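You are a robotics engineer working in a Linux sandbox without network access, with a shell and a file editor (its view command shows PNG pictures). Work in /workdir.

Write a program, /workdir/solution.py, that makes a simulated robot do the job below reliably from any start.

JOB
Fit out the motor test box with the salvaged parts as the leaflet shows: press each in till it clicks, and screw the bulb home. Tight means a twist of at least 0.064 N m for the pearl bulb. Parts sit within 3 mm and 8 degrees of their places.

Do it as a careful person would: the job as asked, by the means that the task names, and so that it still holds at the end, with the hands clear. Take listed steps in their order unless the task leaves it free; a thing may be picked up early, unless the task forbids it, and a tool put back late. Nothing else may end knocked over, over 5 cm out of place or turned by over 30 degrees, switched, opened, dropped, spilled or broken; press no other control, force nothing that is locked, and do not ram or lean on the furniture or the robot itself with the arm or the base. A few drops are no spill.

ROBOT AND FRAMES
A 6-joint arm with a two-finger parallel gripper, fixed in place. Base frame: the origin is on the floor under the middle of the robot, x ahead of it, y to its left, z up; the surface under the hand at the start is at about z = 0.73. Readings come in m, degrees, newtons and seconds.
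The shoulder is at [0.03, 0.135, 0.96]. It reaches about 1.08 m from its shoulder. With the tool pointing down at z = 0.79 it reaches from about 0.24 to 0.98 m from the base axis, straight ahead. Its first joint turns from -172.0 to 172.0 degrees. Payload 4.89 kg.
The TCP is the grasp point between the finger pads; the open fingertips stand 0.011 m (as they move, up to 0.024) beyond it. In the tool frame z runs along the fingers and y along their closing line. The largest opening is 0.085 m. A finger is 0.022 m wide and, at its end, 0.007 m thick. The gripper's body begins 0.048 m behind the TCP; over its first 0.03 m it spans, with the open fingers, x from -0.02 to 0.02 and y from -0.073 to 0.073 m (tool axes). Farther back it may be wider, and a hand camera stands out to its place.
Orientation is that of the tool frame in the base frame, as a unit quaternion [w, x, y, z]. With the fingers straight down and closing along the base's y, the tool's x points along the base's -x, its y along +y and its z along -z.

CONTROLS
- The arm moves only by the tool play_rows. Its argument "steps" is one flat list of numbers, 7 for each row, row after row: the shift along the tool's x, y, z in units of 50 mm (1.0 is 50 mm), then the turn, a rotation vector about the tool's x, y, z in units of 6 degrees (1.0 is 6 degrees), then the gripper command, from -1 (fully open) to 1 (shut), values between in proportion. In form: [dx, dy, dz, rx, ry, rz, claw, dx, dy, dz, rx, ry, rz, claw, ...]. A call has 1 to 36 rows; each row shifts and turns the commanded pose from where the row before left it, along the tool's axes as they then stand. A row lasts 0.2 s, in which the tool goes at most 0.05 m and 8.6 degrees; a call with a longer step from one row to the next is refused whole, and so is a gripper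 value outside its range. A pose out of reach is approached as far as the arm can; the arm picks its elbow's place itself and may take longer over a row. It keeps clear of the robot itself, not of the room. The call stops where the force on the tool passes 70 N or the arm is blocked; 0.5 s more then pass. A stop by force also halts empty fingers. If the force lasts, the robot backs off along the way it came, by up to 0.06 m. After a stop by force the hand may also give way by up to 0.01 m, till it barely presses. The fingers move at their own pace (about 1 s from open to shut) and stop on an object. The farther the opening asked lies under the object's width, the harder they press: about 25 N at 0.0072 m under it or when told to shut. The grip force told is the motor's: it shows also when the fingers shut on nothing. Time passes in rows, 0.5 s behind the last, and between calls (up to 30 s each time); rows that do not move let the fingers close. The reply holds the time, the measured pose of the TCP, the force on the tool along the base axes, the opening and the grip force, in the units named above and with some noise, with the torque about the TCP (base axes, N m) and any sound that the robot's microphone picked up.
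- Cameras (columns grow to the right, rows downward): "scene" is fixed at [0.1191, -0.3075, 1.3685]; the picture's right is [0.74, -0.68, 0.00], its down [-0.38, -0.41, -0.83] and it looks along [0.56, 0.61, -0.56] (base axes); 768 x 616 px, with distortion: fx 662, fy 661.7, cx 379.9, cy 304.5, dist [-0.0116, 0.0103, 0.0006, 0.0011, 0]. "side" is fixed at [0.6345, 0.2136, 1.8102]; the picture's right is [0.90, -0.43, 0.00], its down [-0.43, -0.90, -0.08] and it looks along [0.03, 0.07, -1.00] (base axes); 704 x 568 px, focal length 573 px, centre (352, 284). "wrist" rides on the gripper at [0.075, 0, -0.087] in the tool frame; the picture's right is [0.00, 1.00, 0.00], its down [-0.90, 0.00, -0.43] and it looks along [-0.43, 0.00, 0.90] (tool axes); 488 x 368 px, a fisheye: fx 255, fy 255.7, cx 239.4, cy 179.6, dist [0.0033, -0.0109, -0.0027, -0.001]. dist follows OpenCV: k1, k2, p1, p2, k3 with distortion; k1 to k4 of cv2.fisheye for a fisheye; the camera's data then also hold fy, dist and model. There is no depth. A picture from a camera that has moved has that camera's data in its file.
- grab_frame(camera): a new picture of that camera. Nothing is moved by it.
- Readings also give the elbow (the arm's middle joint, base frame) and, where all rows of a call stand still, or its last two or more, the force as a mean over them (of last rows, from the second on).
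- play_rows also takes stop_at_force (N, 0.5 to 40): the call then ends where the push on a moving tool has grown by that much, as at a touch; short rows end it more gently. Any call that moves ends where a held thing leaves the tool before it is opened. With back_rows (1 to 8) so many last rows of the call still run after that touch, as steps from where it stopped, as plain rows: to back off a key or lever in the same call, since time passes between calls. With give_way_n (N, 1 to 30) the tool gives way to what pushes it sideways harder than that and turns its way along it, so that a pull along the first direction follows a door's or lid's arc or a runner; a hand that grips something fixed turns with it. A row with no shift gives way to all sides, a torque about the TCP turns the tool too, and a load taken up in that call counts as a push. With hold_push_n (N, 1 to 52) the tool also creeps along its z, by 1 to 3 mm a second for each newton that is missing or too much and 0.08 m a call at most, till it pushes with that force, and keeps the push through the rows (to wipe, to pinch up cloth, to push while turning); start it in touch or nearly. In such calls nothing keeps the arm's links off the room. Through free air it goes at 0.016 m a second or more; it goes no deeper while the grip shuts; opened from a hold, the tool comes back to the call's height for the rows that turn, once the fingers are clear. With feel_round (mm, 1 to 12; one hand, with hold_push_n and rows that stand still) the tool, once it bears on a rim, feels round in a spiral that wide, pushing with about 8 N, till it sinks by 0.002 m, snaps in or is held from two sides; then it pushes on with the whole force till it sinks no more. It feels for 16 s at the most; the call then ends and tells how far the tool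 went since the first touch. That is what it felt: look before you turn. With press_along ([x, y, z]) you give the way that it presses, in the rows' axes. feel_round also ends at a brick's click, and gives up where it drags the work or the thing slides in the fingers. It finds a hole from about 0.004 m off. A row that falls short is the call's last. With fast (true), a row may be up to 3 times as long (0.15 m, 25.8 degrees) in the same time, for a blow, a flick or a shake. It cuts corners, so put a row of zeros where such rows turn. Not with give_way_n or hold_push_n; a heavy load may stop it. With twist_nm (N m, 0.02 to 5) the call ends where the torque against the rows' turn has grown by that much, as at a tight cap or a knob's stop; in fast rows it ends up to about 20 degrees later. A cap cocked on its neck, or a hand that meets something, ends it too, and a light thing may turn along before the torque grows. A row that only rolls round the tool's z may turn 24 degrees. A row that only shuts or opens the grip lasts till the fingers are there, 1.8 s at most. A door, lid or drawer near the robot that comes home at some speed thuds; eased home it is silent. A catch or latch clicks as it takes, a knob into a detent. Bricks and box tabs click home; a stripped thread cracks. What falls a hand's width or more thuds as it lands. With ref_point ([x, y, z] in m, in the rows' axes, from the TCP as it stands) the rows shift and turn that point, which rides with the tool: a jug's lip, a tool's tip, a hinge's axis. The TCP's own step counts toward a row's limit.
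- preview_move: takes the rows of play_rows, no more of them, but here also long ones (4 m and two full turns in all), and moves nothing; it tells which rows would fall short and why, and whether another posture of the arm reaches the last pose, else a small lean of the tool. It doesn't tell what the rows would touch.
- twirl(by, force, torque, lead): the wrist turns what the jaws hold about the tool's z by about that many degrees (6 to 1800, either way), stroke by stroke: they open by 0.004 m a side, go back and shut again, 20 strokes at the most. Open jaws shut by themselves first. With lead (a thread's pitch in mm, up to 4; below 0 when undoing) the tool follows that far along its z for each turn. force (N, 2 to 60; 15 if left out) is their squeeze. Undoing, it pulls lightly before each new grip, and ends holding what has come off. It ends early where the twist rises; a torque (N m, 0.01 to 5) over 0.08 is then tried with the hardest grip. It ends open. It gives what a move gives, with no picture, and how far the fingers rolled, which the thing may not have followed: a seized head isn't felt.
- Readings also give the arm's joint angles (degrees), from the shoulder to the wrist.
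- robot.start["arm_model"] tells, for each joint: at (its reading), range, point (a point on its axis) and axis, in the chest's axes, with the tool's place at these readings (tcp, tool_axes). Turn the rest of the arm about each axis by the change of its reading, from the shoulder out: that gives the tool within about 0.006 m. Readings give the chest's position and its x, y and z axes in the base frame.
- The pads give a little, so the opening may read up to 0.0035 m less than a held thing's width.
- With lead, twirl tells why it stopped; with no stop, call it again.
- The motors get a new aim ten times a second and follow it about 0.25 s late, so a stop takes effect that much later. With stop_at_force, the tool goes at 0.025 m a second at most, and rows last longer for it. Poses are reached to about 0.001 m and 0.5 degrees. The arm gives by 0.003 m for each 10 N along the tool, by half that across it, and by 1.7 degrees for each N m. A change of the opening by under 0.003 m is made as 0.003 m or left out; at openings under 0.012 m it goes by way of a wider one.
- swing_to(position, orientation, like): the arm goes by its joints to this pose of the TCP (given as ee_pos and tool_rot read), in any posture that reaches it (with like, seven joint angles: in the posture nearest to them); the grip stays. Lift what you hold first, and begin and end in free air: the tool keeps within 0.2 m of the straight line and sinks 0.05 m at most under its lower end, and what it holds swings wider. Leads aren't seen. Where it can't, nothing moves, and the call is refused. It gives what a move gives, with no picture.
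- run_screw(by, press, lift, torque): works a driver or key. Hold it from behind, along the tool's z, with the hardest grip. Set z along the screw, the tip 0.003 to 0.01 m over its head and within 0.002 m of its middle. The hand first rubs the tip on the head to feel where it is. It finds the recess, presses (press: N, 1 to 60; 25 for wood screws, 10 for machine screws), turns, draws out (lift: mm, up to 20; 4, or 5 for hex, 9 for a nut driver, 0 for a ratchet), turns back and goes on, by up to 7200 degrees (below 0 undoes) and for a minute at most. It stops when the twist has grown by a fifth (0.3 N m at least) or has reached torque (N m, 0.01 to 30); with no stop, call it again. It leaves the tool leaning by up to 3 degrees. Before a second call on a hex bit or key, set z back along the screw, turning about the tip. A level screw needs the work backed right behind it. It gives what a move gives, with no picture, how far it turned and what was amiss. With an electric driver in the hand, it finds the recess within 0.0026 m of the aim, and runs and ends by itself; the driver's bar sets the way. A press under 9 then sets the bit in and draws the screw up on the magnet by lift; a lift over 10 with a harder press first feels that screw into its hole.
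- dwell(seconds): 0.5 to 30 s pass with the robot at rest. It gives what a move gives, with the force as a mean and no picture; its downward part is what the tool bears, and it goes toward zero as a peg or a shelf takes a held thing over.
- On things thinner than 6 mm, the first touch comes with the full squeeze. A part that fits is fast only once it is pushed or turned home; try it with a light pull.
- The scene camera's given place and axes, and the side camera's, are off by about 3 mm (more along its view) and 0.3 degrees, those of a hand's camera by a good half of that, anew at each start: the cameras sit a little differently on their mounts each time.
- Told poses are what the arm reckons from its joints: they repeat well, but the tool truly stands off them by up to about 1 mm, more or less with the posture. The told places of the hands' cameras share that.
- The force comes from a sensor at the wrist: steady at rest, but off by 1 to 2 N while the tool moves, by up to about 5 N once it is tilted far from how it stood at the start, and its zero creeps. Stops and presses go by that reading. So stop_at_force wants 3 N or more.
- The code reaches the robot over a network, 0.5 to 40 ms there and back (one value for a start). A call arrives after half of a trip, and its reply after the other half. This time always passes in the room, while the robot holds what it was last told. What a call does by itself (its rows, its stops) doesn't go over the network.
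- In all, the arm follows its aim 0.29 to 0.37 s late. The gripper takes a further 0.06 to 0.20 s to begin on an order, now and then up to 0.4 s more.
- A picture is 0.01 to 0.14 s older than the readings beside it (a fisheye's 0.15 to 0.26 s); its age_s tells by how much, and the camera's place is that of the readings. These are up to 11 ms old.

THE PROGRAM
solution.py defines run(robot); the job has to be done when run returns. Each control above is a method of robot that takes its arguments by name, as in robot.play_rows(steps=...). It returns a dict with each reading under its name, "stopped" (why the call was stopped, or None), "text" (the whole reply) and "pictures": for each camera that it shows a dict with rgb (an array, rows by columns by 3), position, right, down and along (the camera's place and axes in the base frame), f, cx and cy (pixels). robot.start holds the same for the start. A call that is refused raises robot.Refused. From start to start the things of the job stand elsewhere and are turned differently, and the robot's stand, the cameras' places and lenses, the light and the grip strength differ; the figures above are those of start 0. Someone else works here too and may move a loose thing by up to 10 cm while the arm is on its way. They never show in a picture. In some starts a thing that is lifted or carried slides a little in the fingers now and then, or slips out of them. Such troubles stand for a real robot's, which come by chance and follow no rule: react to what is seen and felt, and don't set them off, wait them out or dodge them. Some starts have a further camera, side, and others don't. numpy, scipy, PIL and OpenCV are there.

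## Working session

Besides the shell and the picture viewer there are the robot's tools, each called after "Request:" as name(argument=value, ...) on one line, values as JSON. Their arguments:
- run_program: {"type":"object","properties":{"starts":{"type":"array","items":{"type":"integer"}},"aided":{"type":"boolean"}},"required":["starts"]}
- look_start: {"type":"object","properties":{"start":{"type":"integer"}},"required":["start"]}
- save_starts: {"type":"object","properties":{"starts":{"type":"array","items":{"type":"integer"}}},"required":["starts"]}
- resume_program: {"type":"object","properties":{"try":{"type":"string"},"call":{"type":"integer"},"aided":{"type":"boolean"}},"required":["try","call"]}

Start 0 reads:
time: 0.0
ee_pos: [0.5471, 0.247, 1.0323]
tool_rot: [0.0, 0.0, 1.0, 0.0]
ft_force: [0.0, 0.0, 0.0]
ft_torque: [0.0, 0.0, 0.0]
opening: 0.0853
grip_force: 0.0
joint angles: [12.7, 7.1, 0.0, 98.9, 106.0, 90.0, 12.7]
elbow: [0.11, 0.0179, 1.382]
chest position: [-0.0, 0.0, 0.9599]
chest axes: [[1.0, 0.0, 0.0], [0.0, 1.0, 0.0], [0.0, 0.0, 1.0]]
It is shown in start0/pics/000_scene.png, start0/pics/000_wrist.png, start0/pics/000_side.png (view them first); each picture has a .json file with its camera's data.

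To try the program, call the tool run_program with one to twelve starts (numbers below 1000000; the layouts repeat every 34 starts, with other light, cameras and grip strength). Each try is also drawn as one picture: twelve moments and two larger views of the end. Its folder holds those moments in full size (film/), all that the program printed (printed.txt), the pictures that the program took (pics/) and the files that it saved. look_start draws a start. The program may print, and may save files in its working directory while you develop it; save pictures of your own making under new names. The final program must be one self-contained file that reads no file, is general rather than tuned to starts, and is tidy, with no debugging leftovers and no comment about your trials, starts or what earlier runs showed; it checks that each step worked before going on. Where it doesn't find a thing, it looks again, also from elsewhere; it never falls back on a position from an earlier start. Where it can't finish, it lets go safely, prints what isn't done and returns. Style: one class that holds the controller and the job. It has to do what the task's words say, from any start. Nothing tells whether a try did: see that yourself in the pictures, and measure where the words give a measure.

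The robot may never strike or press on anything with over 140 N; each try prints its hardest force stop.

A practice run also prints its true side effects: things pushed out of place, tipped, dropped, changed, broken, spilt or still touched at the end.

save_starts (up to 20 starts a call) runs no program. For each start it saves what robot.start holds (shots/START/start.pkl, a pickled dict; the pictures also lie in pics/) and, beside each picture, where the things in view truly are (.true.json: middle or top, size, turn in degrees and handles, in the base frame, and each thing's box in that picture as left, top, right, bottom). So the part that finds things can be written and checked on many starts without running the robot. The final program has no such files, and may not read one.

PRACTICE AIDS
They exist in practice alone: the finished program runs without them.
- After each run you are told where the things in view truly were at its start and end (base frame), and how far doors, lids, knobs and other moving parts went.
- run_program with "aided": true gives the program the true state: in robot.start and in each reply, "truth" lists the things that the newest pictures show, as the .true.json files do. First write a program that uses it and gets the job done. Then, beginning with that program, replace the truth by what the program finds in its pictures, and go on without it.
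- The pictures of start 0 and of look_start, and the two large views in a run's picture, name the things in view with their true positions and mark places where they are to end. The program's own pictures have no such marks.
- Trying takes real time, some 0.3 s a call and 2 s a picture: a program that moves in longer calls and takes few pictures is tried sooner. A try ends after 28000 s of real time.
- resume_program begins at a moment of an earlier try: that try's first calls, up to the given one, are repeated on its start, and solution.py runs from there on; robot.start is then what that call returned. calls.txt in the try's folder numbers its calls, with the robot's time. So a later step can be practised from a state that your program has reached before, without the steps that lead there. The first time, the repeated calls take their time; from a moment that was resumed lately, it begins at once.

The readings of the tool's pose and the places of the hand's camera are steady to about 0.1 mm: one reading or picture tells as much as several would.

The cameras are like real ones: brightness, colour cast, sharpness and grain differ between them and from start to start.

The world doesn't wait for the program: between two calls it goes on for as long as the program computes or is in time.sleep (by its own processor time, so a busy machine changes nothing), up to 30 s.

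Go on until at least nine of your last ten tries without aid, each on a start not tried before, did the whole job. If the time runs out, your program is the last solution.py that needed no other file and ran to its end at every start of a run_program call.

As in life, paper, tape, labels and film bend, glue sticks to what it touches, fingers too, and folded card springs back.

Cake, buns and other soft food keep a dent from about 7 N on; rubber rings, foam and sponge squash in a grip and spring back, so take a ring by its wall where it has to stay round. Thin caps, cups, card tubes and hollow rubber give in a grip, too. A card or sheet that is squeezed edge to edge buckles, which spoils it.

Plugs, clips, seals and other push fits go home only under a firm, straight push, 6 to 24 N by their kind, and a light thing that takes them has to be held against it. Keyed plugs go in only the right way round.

```bash
cd /workdir; ls -laR . | head -50; for f in start0/pics/*.json; do echo $f; cat $f; echo; done; nproc; python3 -c "import cv2, scipy, numpy; print(cv2.__version__, scipy.__version__, numpy.__version__)"
```

```text
.:
total 16
drwxr-xr-x  4 agent agent 4096 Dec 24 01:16 .
drwxr-xr-x 22 root  root  4096 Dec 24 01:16 ..
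drwxr-xr-x  2 agent agent 4096 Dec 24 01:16 pics
drwxr-xr-x  3 agent agent 4096 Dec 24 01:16 start0

./pics:
total 8
drwxr-xr-x 2 agent agent 4096 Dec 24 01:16 .
drwxr-xr-x 4 agent agent 4096 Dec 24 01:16 ..

./start0:
total 12
drwxr-xr-x 3 agent agent 4096 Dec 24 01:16 .
drwxr-xr-x 4 agent agent 4096 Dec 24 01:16 ..
drwxr-xr-x 2 agent agent 4096 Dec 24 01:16 pics

./start0/pics:
total 1548
drwxr-xr-x 2 agent agent   4096 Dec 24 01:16 .
drwxr-xr-x 3 agent agent   4096 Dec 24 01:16 ..
-rw-r--r-- 1 agent agent    277 Jan  1  1970 000_scene.json
-rw-r--r-- 1 agent agent 753386 Jan  1  1970 000_scene.png
-rw-r--r-- 1 agent agent    198 Jan  1  1970 000_side.json
-rw-r--r-- 1 agent agent 559883 Jan  1  1970 000_side.png
-rw-r--r-- 1 agent agent    272 Jan  1  1970 000_wrist.json
-rw-r--r-- 1 agent agent 248951 Jan  1  1970 000_wrist.png
start0/pics/000_scene.json
{"position": [0.1191, -0.3075, 1.3685], "right": [0.7352, -0.6778, 0.0], "down": [-0.3792, -0.4114, -0.8288], "along": [0.5618, 0.6094, -0.5595], "f": 662.0, "cx": 379.9, "cy": 304.5, "fy": 661.7, "dist": [-0.0116, 0.0103, 0.0006, 0.0011, 0], "model": "radial", "age_s": 0.045}
start0/pics/000_side.json
{"position": [0.6345, 0.2136, 1.8102], "right": [0.9028, -0.4301, 0.0], "down": [-0.4287, -0.8998, -0.0809], "along": [0.0348, 0.0731, -0.9967], "f": 572.6, "cx": 352.0, "cy": 284.0, "age_s": 0.056}
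start0/pics/000_wrist.json
{"position": [0.4716, 0.2465, 1.1187], "right": [-0.0004, 1.0, 0.0002], "down": [0.9018, 0.0003, 0.4323], "along": [0.4323, 0.0003, -0.9018], "f": 255.0, "cx": 239.4, "cy": 179.6, "fy": 255.7, "dist": [0.0033, -0.0109, -0.0027, -0.001], "model": "fisheye", "age_s": 0.201}
2
4.12.0 1.16.1 2.3.5
```

View /workdir/start0/pics/000_scene.png

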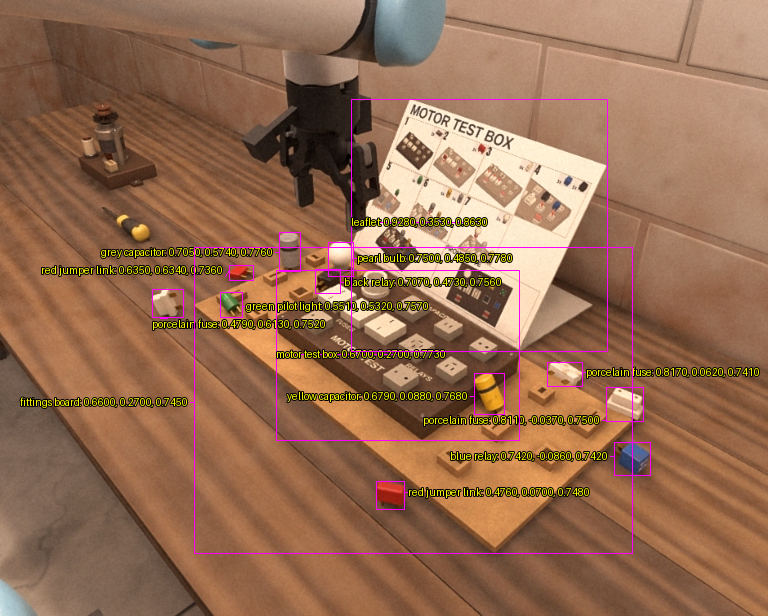

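View /workdir/start0/pics/000_wrist.png

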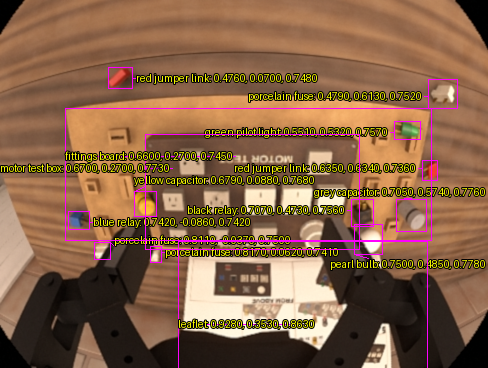

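View /workdir/start0/pics/000_side.png

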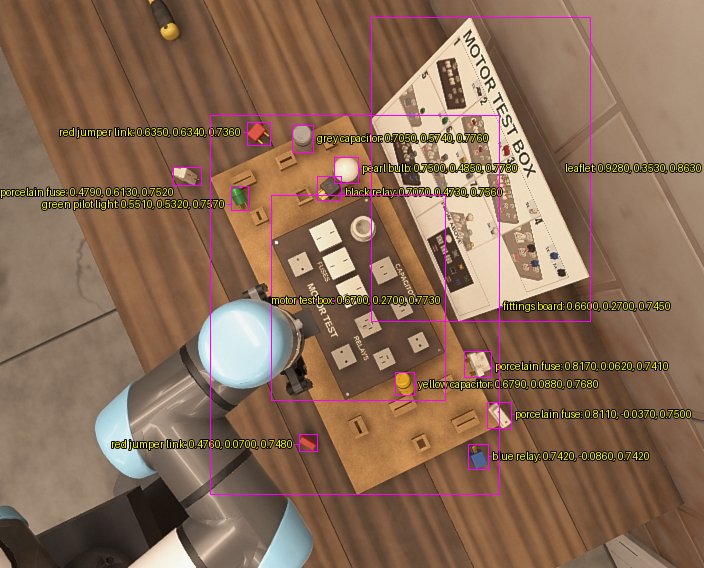

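Request:
save_starts(starts=[0,1,2,3,4,5,6,7,8,9,10,11,12,13,14,15,16,17,18,19])

```text
shots/0: start.pkl, pics/000_scene.true.json, pics/000_wrist.true.json, pics/000_side.true.json
shots/1: start.pkl, pics/000_scene.true.json, pics/000_wrist.true.json, pics/000_side.true.json
shots/2: start.pkl, pics/000_scene.true.json, pics/000_wrist.true.json, pics/000_side.true.json
shots/3: start.pkl, pics/000_scene.true.json, pics/000_wrist.true.json, pics/000_side.true.json
shots/4: start.pkl, pics/000_scene.true.json, pics/000_wrist.true.json, pics/000_side.true.json
shots/5: start.pkl, pics/000_scene.true.json, pics/000_wrist.true.json, pics/000_side.true.json
shots/6: start.pkl, pics/000_scene.true.json, pics/000_wrist.true.json, pics/000_side.true.json
shots/7: start.pkl, pics/000_scene.true.json, pics/000_wrist.true.json, pics/000_side.true.json
shots/8: start.pkl, pics/000_scene.true.json, pics/000_wrist.true.json, pics/000_side.true.json
shots/9: start.pkl, pics/000_scene.true.json, pics/000_wrist.true.json, pics/000_side.true.json
shots/10: start.pkl, pics/000_scene.true.json, pics/000_wrist.true.json, pics/000_side.true.json
shots/11: start.pkl, pics/000_scene.true.json, pics/000_wrist.true.json, pics/000_side.true.json
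shots/12: start.pkl, pics/000_scene.true.json, pics/000_wrist.true.json, pics/000_side.true.json
shots/13: start.pkl, pics/000_scene.true.json, pics/000_wrist.true.json, pics/000_side.true.json
shots/14: start.pkl, pics/000_scene.true.json, pics/000_wrist.true.json, pics/000_side.true.json
shots/15: start.pkl, pics/000_scene.true.json, pics/000_wrist.true.json, pics/000_side.true.json
shots/16: start.pkl, pics/000_scene.true.json, pics/000_wrist.true.json, pics/000_side.true.json
shots/17: start.pkl, pics/000_scene.true.json, pics/000_wrist.true.json, pics/000_side.true.json
shots/18: start.pkl, pics/000_scene.true.json, pics/000_wrist.true.json, pics/000_side.true.json
shots/19: start.pkl, pics/000_scene.true.json, pics/000_wrist.true.json, pics/000_side.true.json
```

Request:
save_starts(starts=[20,21,22,23,24,25,26,27,28,29,30,31,32,33])

```text
shots/20: start.pkl, pics/000_scene.true.json, pics/000_wrist.true.json, pics/000_side.true.json
shots/21: start.pkl, pics/000_scene.true.json, pics/000_wrist.true.json, pics/000_side.true.json
shots/22: start.pkl, pics/000_scene.true.json, pics/000_wrist.true.json, pics/000_side.true.json
shots/23: start.pkl, pics/000_scene.true.json, pics/000_wrist.true.json, pics/000_side.true.json
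shots/24: start.pkl, pics/000_scene.true.json, pics/000_wrist.true.json, pics/000_side.true.json
shots/25: start.pkl, pics/000_scene.true.json, pics/000_wrist.true.json, pics/000_side.true.json
shots/26: start.pkl, pics/000_scene.true.json, pics/000_wrist.true.json, pics/000_side.true.json
shots/27: start.pkl, pics/000_scene.true.json, pics/000_wrist.true.json, pics/000_side.true.json
shots/28: start.pkl, pics/000_scene.true.json, pics/000_wrist.true.json, pics/000_side.true.json
shots/29: start.pkl, pics/000_scene.true.json, pics/000_wrist.true.json, pics/000_side.true.json
shots/30: start.pkl, pics/000_scene.true.json, pics/000_wrist.true.json, pics/000_side.true.json
shots/31: start.pkl, pics/000_scene.true.json, pics/000_wrist.true.json, pics/000_side.true.json
shots/32: start.pkl, pics/000_scene.true.json, pics/000_wrist.true.json, pics/000_side.true.json
shots/33: start.pkl, pics/000_scene.true.json, pics/000_wrist.true.json, pics/000_side.true.json
```

```bash
cd /workdir; ls -la shots/0 shots/0/pics; python3 -m json.tool shots/0/pics/000_scene.true.json | head -150; python3 -c "
import pickle
s=pickle.load(open('shots/0/start.pkl','rb'))
for k,v in s.items():
    if k=='pictures':
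        for c,p in v.items(): print(c,{a:(b if a!='rgb' else b.shape) for a,b in p.items()})
    else: print(k,v)
"; pip list 2>/dev/null; free -g; which gcc g++ cc
```

```text
shots/0:
total 3100
drwxr-xr-x  3 agent agent    4096 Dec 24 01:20 .
drwxr-xr-x 36 agent agent    4096 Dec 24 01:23 ..
drwxr-xr-x  2 agent agent    4096 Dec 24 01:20 pics
-rw-r--r--  1 agent agent 3160878 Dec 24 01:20 start.pkl

shots/0/pics:
total 1564
drwxr-xr-x 2 agent agent   4096 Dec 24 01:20 .
drwxr-xr-x 3 agent agent   4096 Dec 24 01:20 ..
-rw-r--r-- 1 agent agent    277 Jan  1  1970 000_scene.json
-rw-r--r-- 1 agent agent 774924 Jan  1  1970 000_scene.png
-rw-r--r-- 1 agent agent   2459 Jan  1  1970 000_scene.true.json
-rw-r--r-- 1 agent agent    198 Jan  1  1970 000_side.json
-rw-r--r-- 1 agent agent 555217 Jan  1  1970 000_side.png
-rw-r--r-- 1 agent agent   2459 Jan  1  1970 000_side.true.json
-rw-r--r-- 1 agent agent    272 Jan  1  1970 000_wrist.json
-rw-r--r-- 1 agent agent 229902 Jan  1  1970 000_wrist.png
-rw-r--r-- 1 agent agent   2453 Jan  1  1970 000_wrist.true.json
{
    "time_s": 0.0,
    "things": [
        {
            "name": "porcelain fuse",
            "centre": [
                0.817,
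                0.062,
                0.741
            ],
            "size": [
                0.02,
                0.044,
                0.041
            ],
            "yaw": -3.0,
            "tilt": 100,
            "foot_top_z": [
                0.728,
                0.754
            ],
            "box": [
                547,
                362,
                582,
                386
            ]
        },
        {
            "name": "porcelain fuse",
            "centre": [
                0.479,
                0.613,
                0.752
            ],
            "size": [
                0.02,
                0.044,
                0.041
            ],
            "yaw": -131.0,
            "tilt": 103,
            "foot_top_z": [
                0.726,
                0.778
            ],
            "box": [
                152,
                289,
                183,
                317
            ]
        },
        {
            "name": "porcelain fuse",
            "centre": [
                0.811,
                -0.037,
                0.75
            ],
            "size": [
                0.02,
                0.044,
                0.041
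            ],
            "yaw": 12.0,
            "tilt": 0,
            "foot_top_z": [
                0.73,
                0.771
            ],
            "box": [
                606,
                387,
                643,
                421
            ]
        },
        {
            "name": "black relay",
            "centre": [
                0.707,
                0.473,
                0.756
            ],
            "size": [
                0.029,
                0.029,
                0.04
            ],
            "yaw": 25.0,
            "tilt": 90,
            "foot_top_z": [
                0.742,
                0.771
            ],
            "box": [
                315,
                269,
                340,
                293
            ]
        },
        {
            "name": "blue relay",
            "centre": [
                0.742,
                -0.086,
                0.742
            ],
            "size": [
                0.023,
                0.025,
                0.038
            ],
            "yaw": -4.0,
            "tilt": 90,
            "foot_top_z": [
                0.73,
                0.755
            ],
            "box": [
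                614,
                442,
                650,
                475
            ]
        },
        {
            "name": "grey capacitor",
            "centre": [
                0.705,
                0.574,
                0.776
            ],
            "size": [
                0.034,
                0.034,
                0.068
            ],
            "yaw": -144.0,
            "tilt": 0,
            "foot_top_z": [
                0.742,
                0.81
            ],
            "box": [
                279,
                232,
                300,
stopped None
text time: 0.0
ee_pos: [0.5471, 0.247, 1.0323]
tool_rot: [0.0, 0.0, 1.0, 0.0]
ft_force: [0.0, 0.0, 0.0]
ft_torque: [0.0, 0.0, 0.0]
opening: 0.0853
grip_force: 0.0
joint angles: [12.7, 7.1, 0.0, 98.9, 106.0, 90.0, 12.7]
elbow: [0.11, 0.0179, 1.382]
chest position: [-0.0, 0.0, 0.9599]
chest axes: [[1.0, 0.0, 0.0], [0.0, 1.0, 0.0], [0.0, 0.0, 1.0]]
time 0.0
ee_pos [0.5471, 0.247, 1.0323]
tool_rot [0.0, 0.0, 1.0, 0.0]
ft_force [0.0, 0.0, 0.0]
ft_torque [0.0, 0.0, 0.0]
opening 0.0853
grip_force 0.0
joint angles [12.7, 7.1, 0.0, 98.9, 106.0, 90.0, 12.7]
elbow [0.11, 0.0179, 1.382]
chest position [-0.0, 0.0, 0.9599]
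chest axes [[1.0, 0.0, 0.0], [0.0, 1.0, 0.0], [0.0, 0.0, 1.0]]
scene {'position': array([ 0.1191, -0.3075,  1.3685]), 'right': array([ 0.7352, -0.6778,  0.    ]), 'down': array([-0.3792, -0.4114, -0.8288]), 'along': array([ 0.5618,  0.6094, -0.5595]), 'f': 662.0, 'cx': 379.9, 'cy': 304.5, 'fy': 661.7, 'dist': array([-0.0116,  0.0103,  0.0006,  0.0011,  0.    ]), 'model': 'radial', 'age_s': 0.045, 'rgb': (616, 768, 3)}
wrist {'position': array([0.4716, 0.2465, 1.1187]), 'right': array([-4.e-04,  1.e+00,  2.e-04]), 'down': array([9.018e-01, 3.000e-04, 4.323e-01]), 'along': array([ 4.323e-01,  3.000e-04, -9.018e-01]), 'f': 255.0, 'cx': 239.4, 'cy': 179.6, 'fy': 255.7, 'dist': array([ 0.0033, -0.0109, -0.0027, -0.001 ]), 'model': 'fisheye', 'age_s': 0.201, 'rgb': (368, 488, 3)}
side {'position': array([0.6345, 0.2136, 1.8102]), 'right': array([ 0.9028, -0.4301,  0.    ]), 'down': array([-0.4287, -0.8998, -0.0809]), 'along': array([ 0.0348,  0.0731, -0.9967]), 'f': 572.6, 'cx': 352.0, 'cy': 284.0, 'age_s': 0.056, 'rgb': (568, 704, 3)}
arm_model {'at': [12.7, 7.08, 0.0, 98.85, 105.98, 90.0, 12.7], 'range': [[-170.0, 170.0], [-95.0, 112.0], [0.0, 0.0], [2.0, 164.0], [-66.0, 273.0], [-170.0, 170.0], [-175.0, 175.0]], 'point': [[0.06, 0.0, 0.0], [0.0297, 0.1346, 0.0], [0.0297, 0.1346, 0.0], [0.1095, 0.0183, 0.4218], [0.4773, 0.1012, 0.3142], [0.4493, 0.2251, 0.3142], [0.547, 0.2471, 0.2143]], 'axis': [[0.0, 0.0, 1.0], [-0.2199, 0.9755, 0.0], [0.0, 0.0, 0.0], [-0.2199, 0.9755, 0.0], [0.2199, -0.9755, 0.0], [-0.9755, -0.2199, -0.0008], [0.0008, 0.0002, -1.0]], 'slides': [False, False, False, False, False, False, False], 'tcp': [0.5471, 0.2471, 0.0722], 'tool_axes': [[-1.0, -0.0001, -0.0008], [-0.0001, 1.0, 0.0002], [0.0008, 0.0002, -1.0]]}
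               total        used        free      shared  buff/cache   available
Mem:               3           0           3           0           0           3
Swap:              0           0           0which: no gcc in (/usr/local/sbin:/usr/local/bin:/usr/sbin:/usr/bin:/sbin:/bin)
which: no g++ in (/usr/local/sbin:/usr/local/bin:/usr/sbin:/usr/bin:/sbin:/bin)
which: no cc in (/usr/local/sbin:/usr/local/bin:/usr/sbin:/usr/bin:/sbin:/bin)
```

```bash
cd /workdir; python3 -c "
import json
for s in range(34):
    print('=====',s)
    seen=set()
    for c in ['scene','side','wrist']:
        d=json.load(open(f'shots/{s}/pics/000_{c}.true.json'))
        for t in d['things']:
            k=(t['name'],tuple(t.get('centre',t.get('top',[]))))
            if k in seen: continue
            seen.add(k)
            if s<8: print(c[:2],{a:b for a,b in t.items() if a!='box'})
"; python3 --version; python3 -c "help('modules')" 2>/dev/null | tail -80
```

```text
===== 0
sc {'name': 'porcelain fuse', 'centre': [0.817, 0.062, 0.741], 'size': [0.02, 0.044, 0.041], 'yaw': -3.0, 'tilt': 100, 'foot_top_z': [0.728, 0.754]}
sc {'name': 'porcelain fuse', 'centre': [0.479, 0.613, 0.752], 'size': [0.02, 0.044, 0.041], 'yaw': -131.0, 'tilt': 103, 'foot_top_z': [0.726, 0.778]}
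sc {'name': 'porcelain fuse', 'centre': [0.811, -0.037, 0.75], 'size': [0.02, 0.044, 0.041], 'yaw': 12.0, 'tilt': 0, 'foot_top_z': [0.73, 0.771]}
sc {'name': 'black relay', 'centre': [0.707, 0.473, 0.756], 'size': [0.029, 0.029, 0.04], 'yaw': 25.0, 'tilt': 90, 'foot_top_z': [0.742, 0.771]}
sc {'name': 'blue relay', 'centre': [0.742, -0.086, 0.742], 'size': [0.023, 0.025, 0.038], 'yaw': -4.0, 'tilt': 90, 'foot_top_z': [0.73, 0.755]}
sc {'name': 'grey capacitor', 'centre': [0.705, 0.574, 0.776], 'size': [0.034, 0.034, 0.068], 'yaw': -144.0, 'tilt': 0, 'foot_top_z': [0.742, 0.81]}
sc {'name': 'yellow capacitor', 'centre': [0.679, 0.088, 0.768], 'size': [0.026, 0.026, 0.056], 'yaw': 60.0, 'tilt': 35, 'foot_top_z': [0.735, 0.801]}
sc {'name': 'green pilot light', 'centre': [0.551, 0.532, 0.757], 'size': [0.024, 0.024, 0.046], 'yaw': -9.0, 'tilt': 63, 'foot_top_z': [0.733, 0.781]}
sc {'name': 'red jumper link', 'centre': [0.635, 0.634, 0.736], 'size': [0.032, 0.013, 0.036], 'yaw': 24.0, 'tilt': 90, 'foot_top_z': [0.73, 0.743]}
sc {'name': 'red jumper link', 'centre': [0.476, 0.07, 0.748], 'size': [0.032, 0.013, 0.036], 'yaw': -57.0, 'tilt': 0, 'foot_top_z': [0.73, 0.766]}
sc {'name': 'pearl bulb', 'centre': [0.75, 0.485, 0.778], 'size': [0.045, 0.045, 0.072], 'yaw': -90.0, 'tilt': 0, 'foot_top_z': [0.742, 0.813]}
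sc {'name': 'motor test box', 'centre': [0.67, 0.27, 0.773], 'size': [0.32, 0.2, 0.063], 'yaw': -90.0, 'tilt': 0, 'foot_top_z': [0.742, 0.805]}
sc {'name': 'fittings board', 'centre': [0.66, 0.27, 0.745], 'size': [0.65, 0.29, 0.03], 'yaw': -90.0, 'tilt': 0, 'foot_top_z': [0.73, 0.76]}
sc {'name': 'leaflet', 'centre': [0.928, 0.353, 0.863], 'size': [0.42, 0.193, 0.265], 'yaw': -93.0, 'tilt': 0, 'foot_top_z': [0.73, 0.995]}
===== 1
sc {'name': 'porcelain fuse', 'centre': [0.66, -0.163, 0.752], 'size': [0.02, 0.044, 0.041], 'yaw': -24.0, 'tilt': 98, 'foot_top_z': [0.74, 0.765]}
sc {'name': 'porcelain fuse', 'centre': [0.435, 0.283, 0.74], 'size': [0.02, 0.044, 0.041], 'yaw': 176.0, 'tilt': 98, 'foot_top_z': [0.728, 0.753]}
sc {'name': 'porcelain fuse', 'centre': [0.645, -0.272, 0.75], 'size': [0.02, 0.044, 0.041], 'yaw': 88.0, 'tilt': 180, 'foot_top_z': [0.73, 0.771]}
sc {'name': 'black relay', 'centre': [0.602, 0.26, 0.763], 'size': [0.029, 0.029, 0.04], 'yaw': -115.0, 'tilt': 6, 'foot_top_z': [0.741, 0.785]}
sc {'name': 'blue relay', 'centre': [0.569, -0.228, 0.761], 'size': [0.023, 0.025, 0.038], 'yaw': 14.0, 'tilt': 0, 'foot_top_z': [0.742, 0.78]}
sc {'name': 'grey capacitor', 'centre': [0.567, 0.408, 0.764], 'size': [0.034, 0.034, 0.068], 'yaw': -143.0, 'tilt': 0, 'foot_top_z': [0.73, 0.798]}
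sc {'name': 'yellow capacitor', 'centre': [0.7, -0.145, 0.772], 'size': [0.026, 0.026, 0.056], 'yaw': 0.0, 'tilt': 0, 'foot_top_z': [0.744, 0.8]}
sc {'name': 'green pilot light', 'centre': [0.42, 0.251, 0.753], 'size': [0.024, 0.024, 0.046], 'yaw': 57.0, 'tilt': 0, 'foot_top_z': [0.73, 0.776]}
sc {'name': 'red jumper link', 'centre': [0.797, 0.381, 0.736], 'size': [0.032, 0.013, 0.036], 'yaw': -68.0, 'tilt': 90, 'foot_top_z': [0.73, 0.743]}
sc {'name': 'red jumper link', 'centre': [0.489, -0.018, 0.76], 'size': [0.032, 0.013, 0.036], 'yaw': -80.0, 'tilt': 0, 'foot_top_z': [0.742, 0.778]}
sc {'name': 'pearl bulb', 'centre': [0.7, 0.285, 0.778], 'size': [0.045, 0.045, 0.072], 'yaw': -90.0, 'tilt': 0, 'foot_top_z': [0.742, 0.813]}
sc {'name': 'motor test box', 'centre': [0.62, 0.07, 0.773], 'size': [0.32, 0.2, 0.063], 'yaw': -90.0, 'tilt': 0, 'foot_top_z': [0.742, 0.805]}
sc {'name': 'fittings board', 'centre': [0.61, 0.07, 0.745], 'size': [0.65, 0.29, 0.03], 'yaw': -90.0, 'tilt': 0, 'foot_top_z': [0.73, 0.76]}
===== 2
sc {'name': 'porcelain fuse', 'centre': [0.649, -0.18, 0.752], 'size': [0.02, 0.044, 0.041], 'yaw': 127.0, 'tilt': 98, 'foot_top_z': [0.74, 0.765]}
sc {'name': 'porcelain fuse', 'centre': [0.457, 0.159, 0.75], 'size': [0.02, 0.044, 0.041], 'yaw': -173.0, 'tilt': 0, 'foot_top_z': [0.73, 0.771]}
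sc {'name': 'porcelain fuse', 'centre': [0.572, -0.263, 0.75], 'size': [0.02, 0.044, 0.041], 'yaw': -89.0, 'tilt': 0, 'foot_top_z': [0.73, 0.771]}
sc {'name': 'black relay', 'centre': [0.651, 0.272, 0.756], 'size': [0.029, 0.029, 0.04], 'yaw': -86.0, 'tilt': 90, 'foot_top_z': [0.742, 0.771]}
sc {'name': 'blue relay', 'centre': [0.769, -0.265, 0.749], 'size': [0.023, 0.025, 0.038], 'yaw': -9.0, 'tilt': 0, 'foot_top_z': [0.73, 0.768]}
sc {'name': 'grey capacitor', 'centre': [0.769, 0.392, 0.764], 'size': [0.034, 0.034, 0.068], 'yaw': 131.0, 'tilt': 0, 'foot_top_z': [0.73, 0.798]}
sc {'name': 'yellow capacitor', 'centre': [0.752, -0.135, 0.77], 'size': [0.026, 0.026, 0.056], 'yaw': 55.0, 'tilt': 0, 'foot_top_z': [0.742, 0.798]}
sc {'name': 'green pilot light', 'centre': [0.485, 0.28, 0.765], 'size': [0.024, 0.024, 0.046], 'yaw': 57.0, 'tilt': 0, 'foot_top_z': [0.742, 0.788]}
sc {'name': 'red jumper link', 'centre': [0.805, 0.369, 0.736], 'size': [0.032, 0.013, 0.036], 'yaw': -109.0, 'tilt': 90, 'foot_top_z': [0.73, 0.743]}
sc {'name': 'red jumper link', 'centre': [0.436, -0.127, 0.748], 'size': [0.032, 0.013, 0.036], 'yaw': 24.0, 'tilt': 0, 'foot_top_z': [0.73, 0.766]}
sc {'name': 'pearl bulb', 'centre': [0.7, 0.285, 0.778], 'size': [0.045, 0.045, 0.072], 'yaw': -90.0, 'tilt': 0, 'foot_top_z': [0.742, 0.813]}
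sc {'name': 'motor test box', 'centre': [0.62, 0.07, 0.773], 'size': [0.32, 0.2, 0.063], 'yaw': -90.0, 'tilt': 0, 'foot_top_z': [0.742, 0.805]}
sc {'name': 'fittings board', 'centre': [0.61, 0.07, 0.745], 'size': [0.65, 0.29, 0.03], 'yaw': -90.0, 'tilt': 0, 'foot_top_z': [0.73, 0.76]}
sc {'name': 'leaflet', 'centre': [0.88, 0.07, 0.863], 'size': [0.42, 0.193, 0.265], 'yaw': -90.0, 'tilt': 0, 'foot_top_z': [0.73, 0.995]}
===== 3
sc {'name': 'porcelain fuse', 'centre': [0.562, 0.094, 0.752], 'size': [0.02, 0.044, 0.041], 'yaw': 170.0, 'tilt': 98, 'foot_top_z': [0.74, 0.765]}
sc {'name': 'porcelain fuse', 'centre': [0.435, 0.502, 0.74], 'size': [0.02, 0.044, 0.041], 'yaw': 3.0, 'tilt': 98, 'foot_top_z': [0.728, 0.753]}
sc {'name': 'porcelain fuse', 'centre': [0.766, 0.087, 0.748], 'size': [0.02, 0.044, 0.041], 'yaw': -168.0, 'tilt': 103, 'foot_top_z': [0.726, 0.77]}
sc {'name': 'black relay', 'centre': [0.61, 0.535, 0.764], 'size': [0.029, 0.029, 0.04], 'yaw': -90.0, 'tilt': 0, 'foot_top_z': [0.744, 0.784]}
sc {'name': 'blue relay', 'centre': [0.645, 0.041, 0.761], 'size': [0.023, 0.025, 0.038], 'yaw': 119.0, 'tilt': 0, 'foot_top_z': [0.742, 0.78]}
sc {'name': 'grey capacitor', 'centre': [0.539, 0.57, 0.759], 'size': [0.034, 0.034, 0.068], 'yaw': 90.0, 'tilt': 90, 'foot_top_z': [0.737, 0.781]}
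sc {'name': 'yellow capacitor', 'centre': [0.7, 0.105, 0.772], 'size': [0.026, 0.026, 0.056], 'yaw': 0.0, 'tilt': 0, 'foot_top_z': [0.744, 0.8]}
sc {'name': 'green pilot light', 'centre': [0.413, 0.355, 0.742], 'size': [0.024, 0.024, 0.046], 'yaw': -67.0, 'tilt': 90, 'foot_top_z': [0.729, 0.755]}
sc {'name': 'red jumper link', 'centre': [0.656, 0.621, 0.748], 'size': [0.032, 0.013, 0.036], 'yaw': 135.0, 'tilt': 90, 'foot_top_z': [0.742, 0.755]}
sc {'name': 'red jumper link', 'centre': [0.455, 0.116, 0.748], 'size': [0.032, 0.013, 0.036], 'yaw': 92.0, 'tilt': 0, 'foot_top_z': [0.73, 0.766]}
sc {'name': 'pearl bulb', 'centre': [0.7, 0.535, 0.778], 'size': [0.045, 0.045, 0.072], 'yaw': -90.0, 'tilt': 0, 'foot_top_z': [0.742, 0.813]}
sc {'name': 'motor test box', 'centre': [0.62, 0.32, 0.773], 'size': [0.32, 0.2, 0.063], 'yaw': -90.0, 'tilt': 0, 'foot_top_z': [0.742, 0.805]}
sc {'name': 'fittings board', 'centre': [0.61, 0.32, 0.745], 'size': [0.65, 0.29, 0.03], 'yaw': -90.0, 'tilt': 0, 'foot_top_z': [0.73, 0.76]}
===== 4
sc {'name': 'porcelain fuse', 'centre': [0.61, 0.155, 0.764], 'size': [0.02, 0.044, 0.041], 'yaw': -90.0, 'tilt': 0, 'foot_top_z': [0.744, 0.785]}
sc {'name': 'porcelain fuse', 'centre': [0.615, 0.729, 0.75], 'size': [0.02, 0.044, 0.041], 'yaw': 66.0, 'tilt': 180, 'foot_top_z': [0.73, 0.771]}
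sc {'name': 'porcelain fuse', 'centre': [0.783, 0.128, 0.74], 'size': [0.02, 0.044, 0.041], 'yaw': 13.0, 'tilt': 98, 'foot_top_z': [0.728, 0.753]}
sc {'name': 'black relay', 'centre': [0.61, 0.585, 0.764], 'size': [0.029, 0.029, 0.04], 'yaw': -90.0, 'tilt': 0, 'foot_top_z': [0.744, 0.784]}
sc {'name': 'blue relay', 'centre': [0.686, 0.031, 0.749], 'size': [0.023, 0.025, 0.038], 'yaw': -22.0, 'tilt': 0, 'foot_top_z': [0.73, 0.768]}
sc {'name': 'grey capacitor', 'centre': [0.769, 0.69, 0.764], 'size': [0.034, 0.034, 0.068], 'yaw': 107.0, 'tilt': 0, 'foot_top_z': [0.73, 0.798]}
sc {'name': 'yellow capacitor', 'centre': [0.7, 0.155, 0.772], 'size': [0.026, 0.026, 0.056], 'yaw': 0.0, 'tilt': 0, 'foot_top_z': [0.744, 0.8]}
sc {'name': 'green pilot light', 'centre': [0.477, 0.412, 0.765], 'size': [0.024, 0.024, 0.046], 'yaw': 100.0, 'tilt': 0, 'foot_top_z': [0.742, 0.788]}
sc {'name': 'red jumper link', 'centre': [0.69, 0.625, 0.748], 'size': [0.032, 0.013, 0.036], 'yaw': 0.0, 'tilt': 90, 'foot_top_z': [0.742, 0.755]}
sc {'name': 'red jumper link', 'centre': [0.445, 0.255, 0.748], 'size': [0.032, 0.013, 0.036], 'yaw': -131.0, 'tilt': 0, 'foot_top_z': [0.73, 0.766]}
sc {'name': 'pearl bulb', 'centre': [0.663, 0.576, 0.778], 'size': [0.045, 0.045, 0.072], 'yaw': 87.0, 'tilt': 0, 'foot_top_z': [0.742, 0.813]}
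sc {'name': 'motor test box', 'centre': [0.62, 0.37, 0.773], 'size': [0.32, 0.2, 0.063], 'yaw': -90.0, 'tilt': 0, 'foot_top_z': [0.742, 0.805]}
===== 5
sc {'name': 'porcelain fuse', 'centre': [0.554, -0.314, 0.752], 'size': [0.02, 0.044, 0.041], 'yaw': -82.0, 'tilt': 98, 'foot_top_z': [0.74, 0.765]}
sc {'name': 'porcelain fuse', 'centre': [0.483, 0.022, 0.752], 'size': [0.02, 0.044, 0.041], 'yaw': 93.0, 'tilt': 98, 'foot_top_z': [0.74, 0.765]}
sc {'name': 'porcelain fuse', 'centre': [0.768, -0.441, 0.75], 'size': [0.02, 0.044, 0.041], 'yaw': -19.0, 'tilt': 0, 'foot_top_z': [0.73, 0.771]}
sc {'name': 'black relay', 'centre': [0.637, 0.061, 0.763], 'size': [0.029, 0.029, 0.04], 'yaw': -176.0, 'tilt': 5, 'foot_top_z': [0.741, 0.784]}
sc {'name': 'blue relay', 'centre': [0.626, -0.383, 0.753], 'size': [0.023, 0.025, 0.038], 'yaw': 76.0, 'tilt': 90, 'foot_top_z': [0.742, 0.765]}
sc {'name': 'grey capacitor', 'centre': [0.539, 0.127, 0.759], 'size': [0.034, 0.034, 0.068], 'yaw': -77.0, 'tilt': 90, 'foot_top_z': [0.739, 0.779]}
sc {'name': 'yellow capacitor', 'centre': [0.656, -0.346, 0.76], 'size': [0.026, 0.026, 0.056], 'yaw': -153.0, 'tilt': 66, 'foot_top_z': [0.734, 0.785]}
sc {'name': 'green pilot light', 'centre': [0.422, 0.075, 0.753], 'size': [0.024, 0.024, 0.046], 'yaw': 32.0, 'tilt': 0, 'foot_top_z': [0.73, 0.776]}
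sc {'name': 'red jumper link', 'centre': [0.597, 0.202, 0.748], 'size': [0.032, 0.013, 0.036], 'yaw': 173.0, 'tilt': 0, 'foot_top_z': [0.73, 0.766]}
sc {'name': 'red jumper link', 'centre': [0.482, -0.379, 0.76], 'size': [0.032, 0.013, 0.036], 'yaw': -126.0, 'tilt': 0, 'foot_top_z': [0.742, 0.778]}
sc {'name': 'pearl bulb', 'centre': [0.7, 0.085, 0.778], 'size': [0.045, 0.045, 0.072], 'yaw': -90.0, 'tilt': 0, 'foot_top_z': [0.742, 0.813]}
sc {'name': 'motor test box', 'centre': [0.62, -0.13, 0.773], 'size': [0.32, 0.2, 0.063], 'yaw': -90.0, 'tilt': 0, 'foot_top_z': [0.742, 0.805]}
sc {'name': 'fittings board', 'centre': [0.61, -0.13, 0.745], 'size': [0.65, 0.29, 0.03], 'yaw': -90.0, 'tilt': 0, 'foot_top_z': [0.73, 0.76]}
===== 6
sc {'name': 'porcelain fuse', 'centre': [0.557, -0.149, 0.752], 'size': [0.02, 0.044, 0.041], 'yaw': -3.0, 'tilt': 98, 'foot_top_z': [0.74, 0.765]}
sc {'name': 'porcelain fuse', 'centre': [0.496, 0.206, 0.752], 'size': [0.02, 0.044, 0.041], 'yaw': 7.0, 'tilt': 98, 'foot_top_z': [0.74, 0.765]}
sc {'name': 'porcelain fuse', 'centre': [0.557, -0.265, 0.741], 'size': [0.02, 0.044, 0.041], 'yaw': 90.0, 'tilt': 100, 'foot_top_z': [0.728, 0.754]}
sc {'name': 'black relay', 'centre': [0.563, 0.263, 0.762], 'size': [0.029, 0.029, 0.04], 'yaw': -113.0, 'tilt': 0, 'foot_top_z': [0.742, 0.782]}
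sc {'name': 'blue relay', 'centre': [0.659, -0.193, 0.754], 'size': [0.023, 0.025, 0.038], 'yaw': -14.0, 'tilt': 90, 'foot_top_z': [0.742, 0.767]}
sc {'name': 'grey capacitor', 'centre': [0.719, 0.449, 0.747], 'size': [0.034, 0.034, 0.068], 'yaw': 173.0, 'tilt': 90, 'foot_top_z': [0.725, 0.769]}
sc {'name': 'yellow capacitor', 'centre': [0.729, -0.131, 0.77], 'size': [0.026, 0.026, 0.056], 'yaw': -114.0, 'tilt': 0, 'foot_top_z': [0.742, 0.798]}
sc {'name': 'green pilot light', 'centre': [0.553, 0.321, 0.765], 'size': [0.024, 0.024, 0.046], 'yaw': 34.0, 'tilt': 0, 'foot_top_z': [0.742, 0.788]}
sc {'name': 'red jumper link', 'centre': [0.628, 0.33, 0.76], 'size': [0.032, 0.013, 0.036], 'yaw': 14.0, 'tilt': 0, 'foot_top_z': [0.742, 0.778]}
sc {'name': 'red jumper link', 'centre': [0.438, -0.169, 0.736], 'size': [0.032, 0.013, 0.036], 'yaw': 119.0, 'tilt': 90, 'foot_top_z': [0.73, 0.743]}
sc {'name': 'pearl bulb', 'centre': [0.7, 0.285, 0.778], 'size': [0.045, 0.045, 0.072], 'yaw': -90.0, 'tilt': 0, 'foot_top_z': [0.742, 0.813]}
===== 7
sc {'name': 'porcelain fuse', 'centre': [0.597, 0.089, 0.752], 'size': [0.02, 0.044, 0.041], 'yaw': 90.0, 'tilt': 93, 'foot_top_z': [0.741, 0.763]}
sc {'name': 'porcelain fuse', 'centre': [0.469, 0.282, 0.752], 'size': [0.02, 0.044, 0.041], 'yaw': 80.0, 'tilt': 98, 'foot_top_z': [0.74, 0.765]}
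sc {'name': 'porcelain fuse', 'centre': [0.682, 0.019, 0.752], 'size': [0.02, 0.044, 0.041], 'yaw': 96.0, 'tilt': 98, 'foot_top_z': [0.74, 0.765]}
sc {'name': 'black relay', 'centre': [0.649, 0.475, 0.756], 'size': [0.029, 0.029, 0.04], 'yaw': -106.0, 'tilt': 90, 'foot_top_z': [0.742, 0.771]}
sc {'name': 'blue relay', 'centre': [0.81, 0.004, 0.742], 'size': [0.023, 0.025, 0.038], 'yaw': 84.0, 'tilt': 90, 'foot_top_z': [0.73, 0.755]}
sc {'name': 'grey capacitor', 'centre': [0.61, 0.591, 0.776], 'size': [0.034, 0.034, 0.068], 'yaw': 0.0, 'tilt': 0, 'foot_top_z': [0.742, 0.81]}
sc {'name': 'yellow capacitor', 'centre': [0.663, 0.079, 0.77], 'size': [0.026, 0.026, 0.056], 'yaw': 7.0, 'tilt': 0, 'foot_top_z': [0.742, 0.798]}
sc {'name': 'green pilot light', 'centre': [0.56, 0.52, 0.754], 'size': [0.024, 0.024, 0.046], 'yaw': -95.0, 'tilt': 90, 'foot_top_z': [0.742, 0.766]}
sc {'name': 'red jumper link', 'centre': [0.755, 0.597, 0.748], 'size': [0.032, 0.013, 0.036], 'yaw': 162.0, 'tilt': 0, 'foot_top_z': [0.73, 0.766]}
sc {'name': 'red jumper link', 'centre': [0.559, -0.001, 0.76], 'size': [0.032, 0.013, 0.036], 'yaw': -72.0, 'tilt': 0, 'foot_top_z': [0.742, 0.778]}
sc {'name': 'pearl bulb', 'centre': [0.7, 0.485, 0.778], 'size': [0.045, 0.045, 0.072], 'yaw': -90.0, 'tilt': 0, 'foot_top_z': [0.742, 0.813]}
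sc {'name': 'motor test box', 'centre': [0.62, 0.27, 0.773], 'size': [0.32, 0.2, 0.063], 'yaw': -90.0, 'tilt': 0, 'foot_top_z': [0.742, 0.805]}
sc {'name': 'fittings board', 'centre': [0.61, 0.27, 0.745], 'size': [0.65, 0.29, 0.03], 'yaw': -90.0, 'tilt': 0, 'foot_top_z': [0.73, 0.76]}
===== 8
===== 9
===== 10
===== 11
===== 12
===== 13
===== 14
===== 15
===== 16
===== 17
===== 18
===== 19
===== 20
===== 21
===== 22
===== 23
===== 24
===== 25
===== 26
===== 27
===== 28
===== 29
===== 30
===== 31
===== 32
===== 33
Python 3.13.15
__future__          _string             fileinput           resource
__hello__           _strptime           fnmatch             rlcompleter
__phello__          _struct             fractions           robot_link
_abc                _suggestions        fsspec              runpy
_aix_support        _symtable           ftplib              sched
_android_support    _sysconfig          functools           scipy
_apple_support      _sysconfigdata__linux_x86_64-linux-gnu gc                  secrets
_ast                _testbuffer         genericpath         select
_asyncio            _testcapi           getopt              selectors
_bisect             _testclinic         getpass             shelve
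_blake2             _testclinic_limited gettext             shlex
_bz2                _testexternalinspection glfw                shutil
_codecs             _testimportmultiple glob                signal
_codecs_cn          _testinternalcapi   graphlib            site
_codecs_hk          _testlimitedcapi    grp                 smtplib
_codecs_iso2022     _testmultiphase     gzip                socket
_codecs_jp          _testsinglephase    hashlib             socketserver
_codecs_kr          _thread             heapq               sqlite3
_codecs_tw          _threading_local    hmac                sre_compile
_collections        _tokenize           html                sre_constants
_collections_abc    _tracemalloc        http                sre_parse
_colorize           _typing             idlelib             ssl
_compat_pickle      _uuid               imaplib             stat
_compression        _warnings           importlib           statistics
_contextvars        _weakref            importlib_resources string
_csv                _weakrefset         inspect             stringprep
_ctypes             _xxtestfuzz         io                  struct
_ctypes_test        _zoneinfo           ipaddress           subprocess
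_curses             abc                 itertools           symtable
_curses_panel       absl                json                sys
_datetime           antigravity         keyword             sysconfig
_dbm                argparse            linecache           syslog
_decimal            array               locale              tabnanny
_elementtree        ast                 logging             tarfile
_functools          asyncio             lzma                tempfile
_gdbm               atexit              mailbox             termios
_hashlib            base64              marshal             test
_heapq              bdb                 math                textwrap
_imp                binascii            mimetypes           this
_interpchannels     bisect              mmap                threading
_interpqueues       builtins            modulefinder        time
_interpreters       bz2                 mujoco              timeit
_io                 cProfile            multiprocessing     tkinter
_ios_support        calendar            netrc               token
_json               cmath               ntpath              tokenize
_locale             cmd                 nturl2path          tomllib
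_lsprof             code                numbers             trace
_lzma               codecs              numpy               traceback
_markupbase         codeop              opcode              tracemalloc
_md5                collections         operator            tty
_multibytecodec     colorsys            optparse            turtle
_multiprocessing    compileall          os                  turtledemo
_opcode             concurrent          pathlib             types
_opcode_metadata    configparser        pdb                 typing
_operator           contextlib          pickle              typing_extensions
_osx_support        contextvars         pickletools         unicodedata
_pickle             copy                pkgutil             unittest
_posixshmem         copyreg             platform            urllib
_posixsubprocess    csv                 plistlib            uuid
_py_abc             ctypes              poplib              venv
_pydatetime         curses              posix               warnings
_pydecimal          cv2                 posixpath           wave
_pyio               dataclasses         pprint              weakref
_pylong             datetime            profile             webbrowser
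_pyrepl             dbm                 pstats              wsgiref
_queue              decimal             pty                 xml
_random             difflib             pwd                 xmlrpc
_sha1               dis                 py_compile          xxlimited
_sha2               doctest             pyclbr              xxlimited_35
_sha3               email               pydoc               xxsubtype
_signal             encodings           pydoc_data          zipapp
_sitebuiltins       ensurepip           pyexpat             zipfile
_socket             enum                queue               zipimport
_sqlite3            errno               quopri              zipp
_sre                etils               random              zlib
_ssl                faulthandler        re                  zoneinfo

Enter any module name to get more help.  Or, type "modules spam" to search
for modules whose name or summary contain the string "spam".
```

```bash
cd /workdir; python3 -c "
import cv2
im=cv2.imread('shots/0/pics/000_scene.png')
cv2.imwrite('pics/a.png',cv2.resize(im[80:560,130:680],None,fx=2.5,fy=2.5,interpolation=cv2.INTER_CUBIC))
im=cv2.imread('shots/0/pics/000_side.png')
cv2.imwrite('pics/b.png',cv2.resize(im[0:510,160:610],None,fx=2.5,fy=2.5,interpolation=cv2.INTER_CUBIC))
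"
```

```text
(no output)
```

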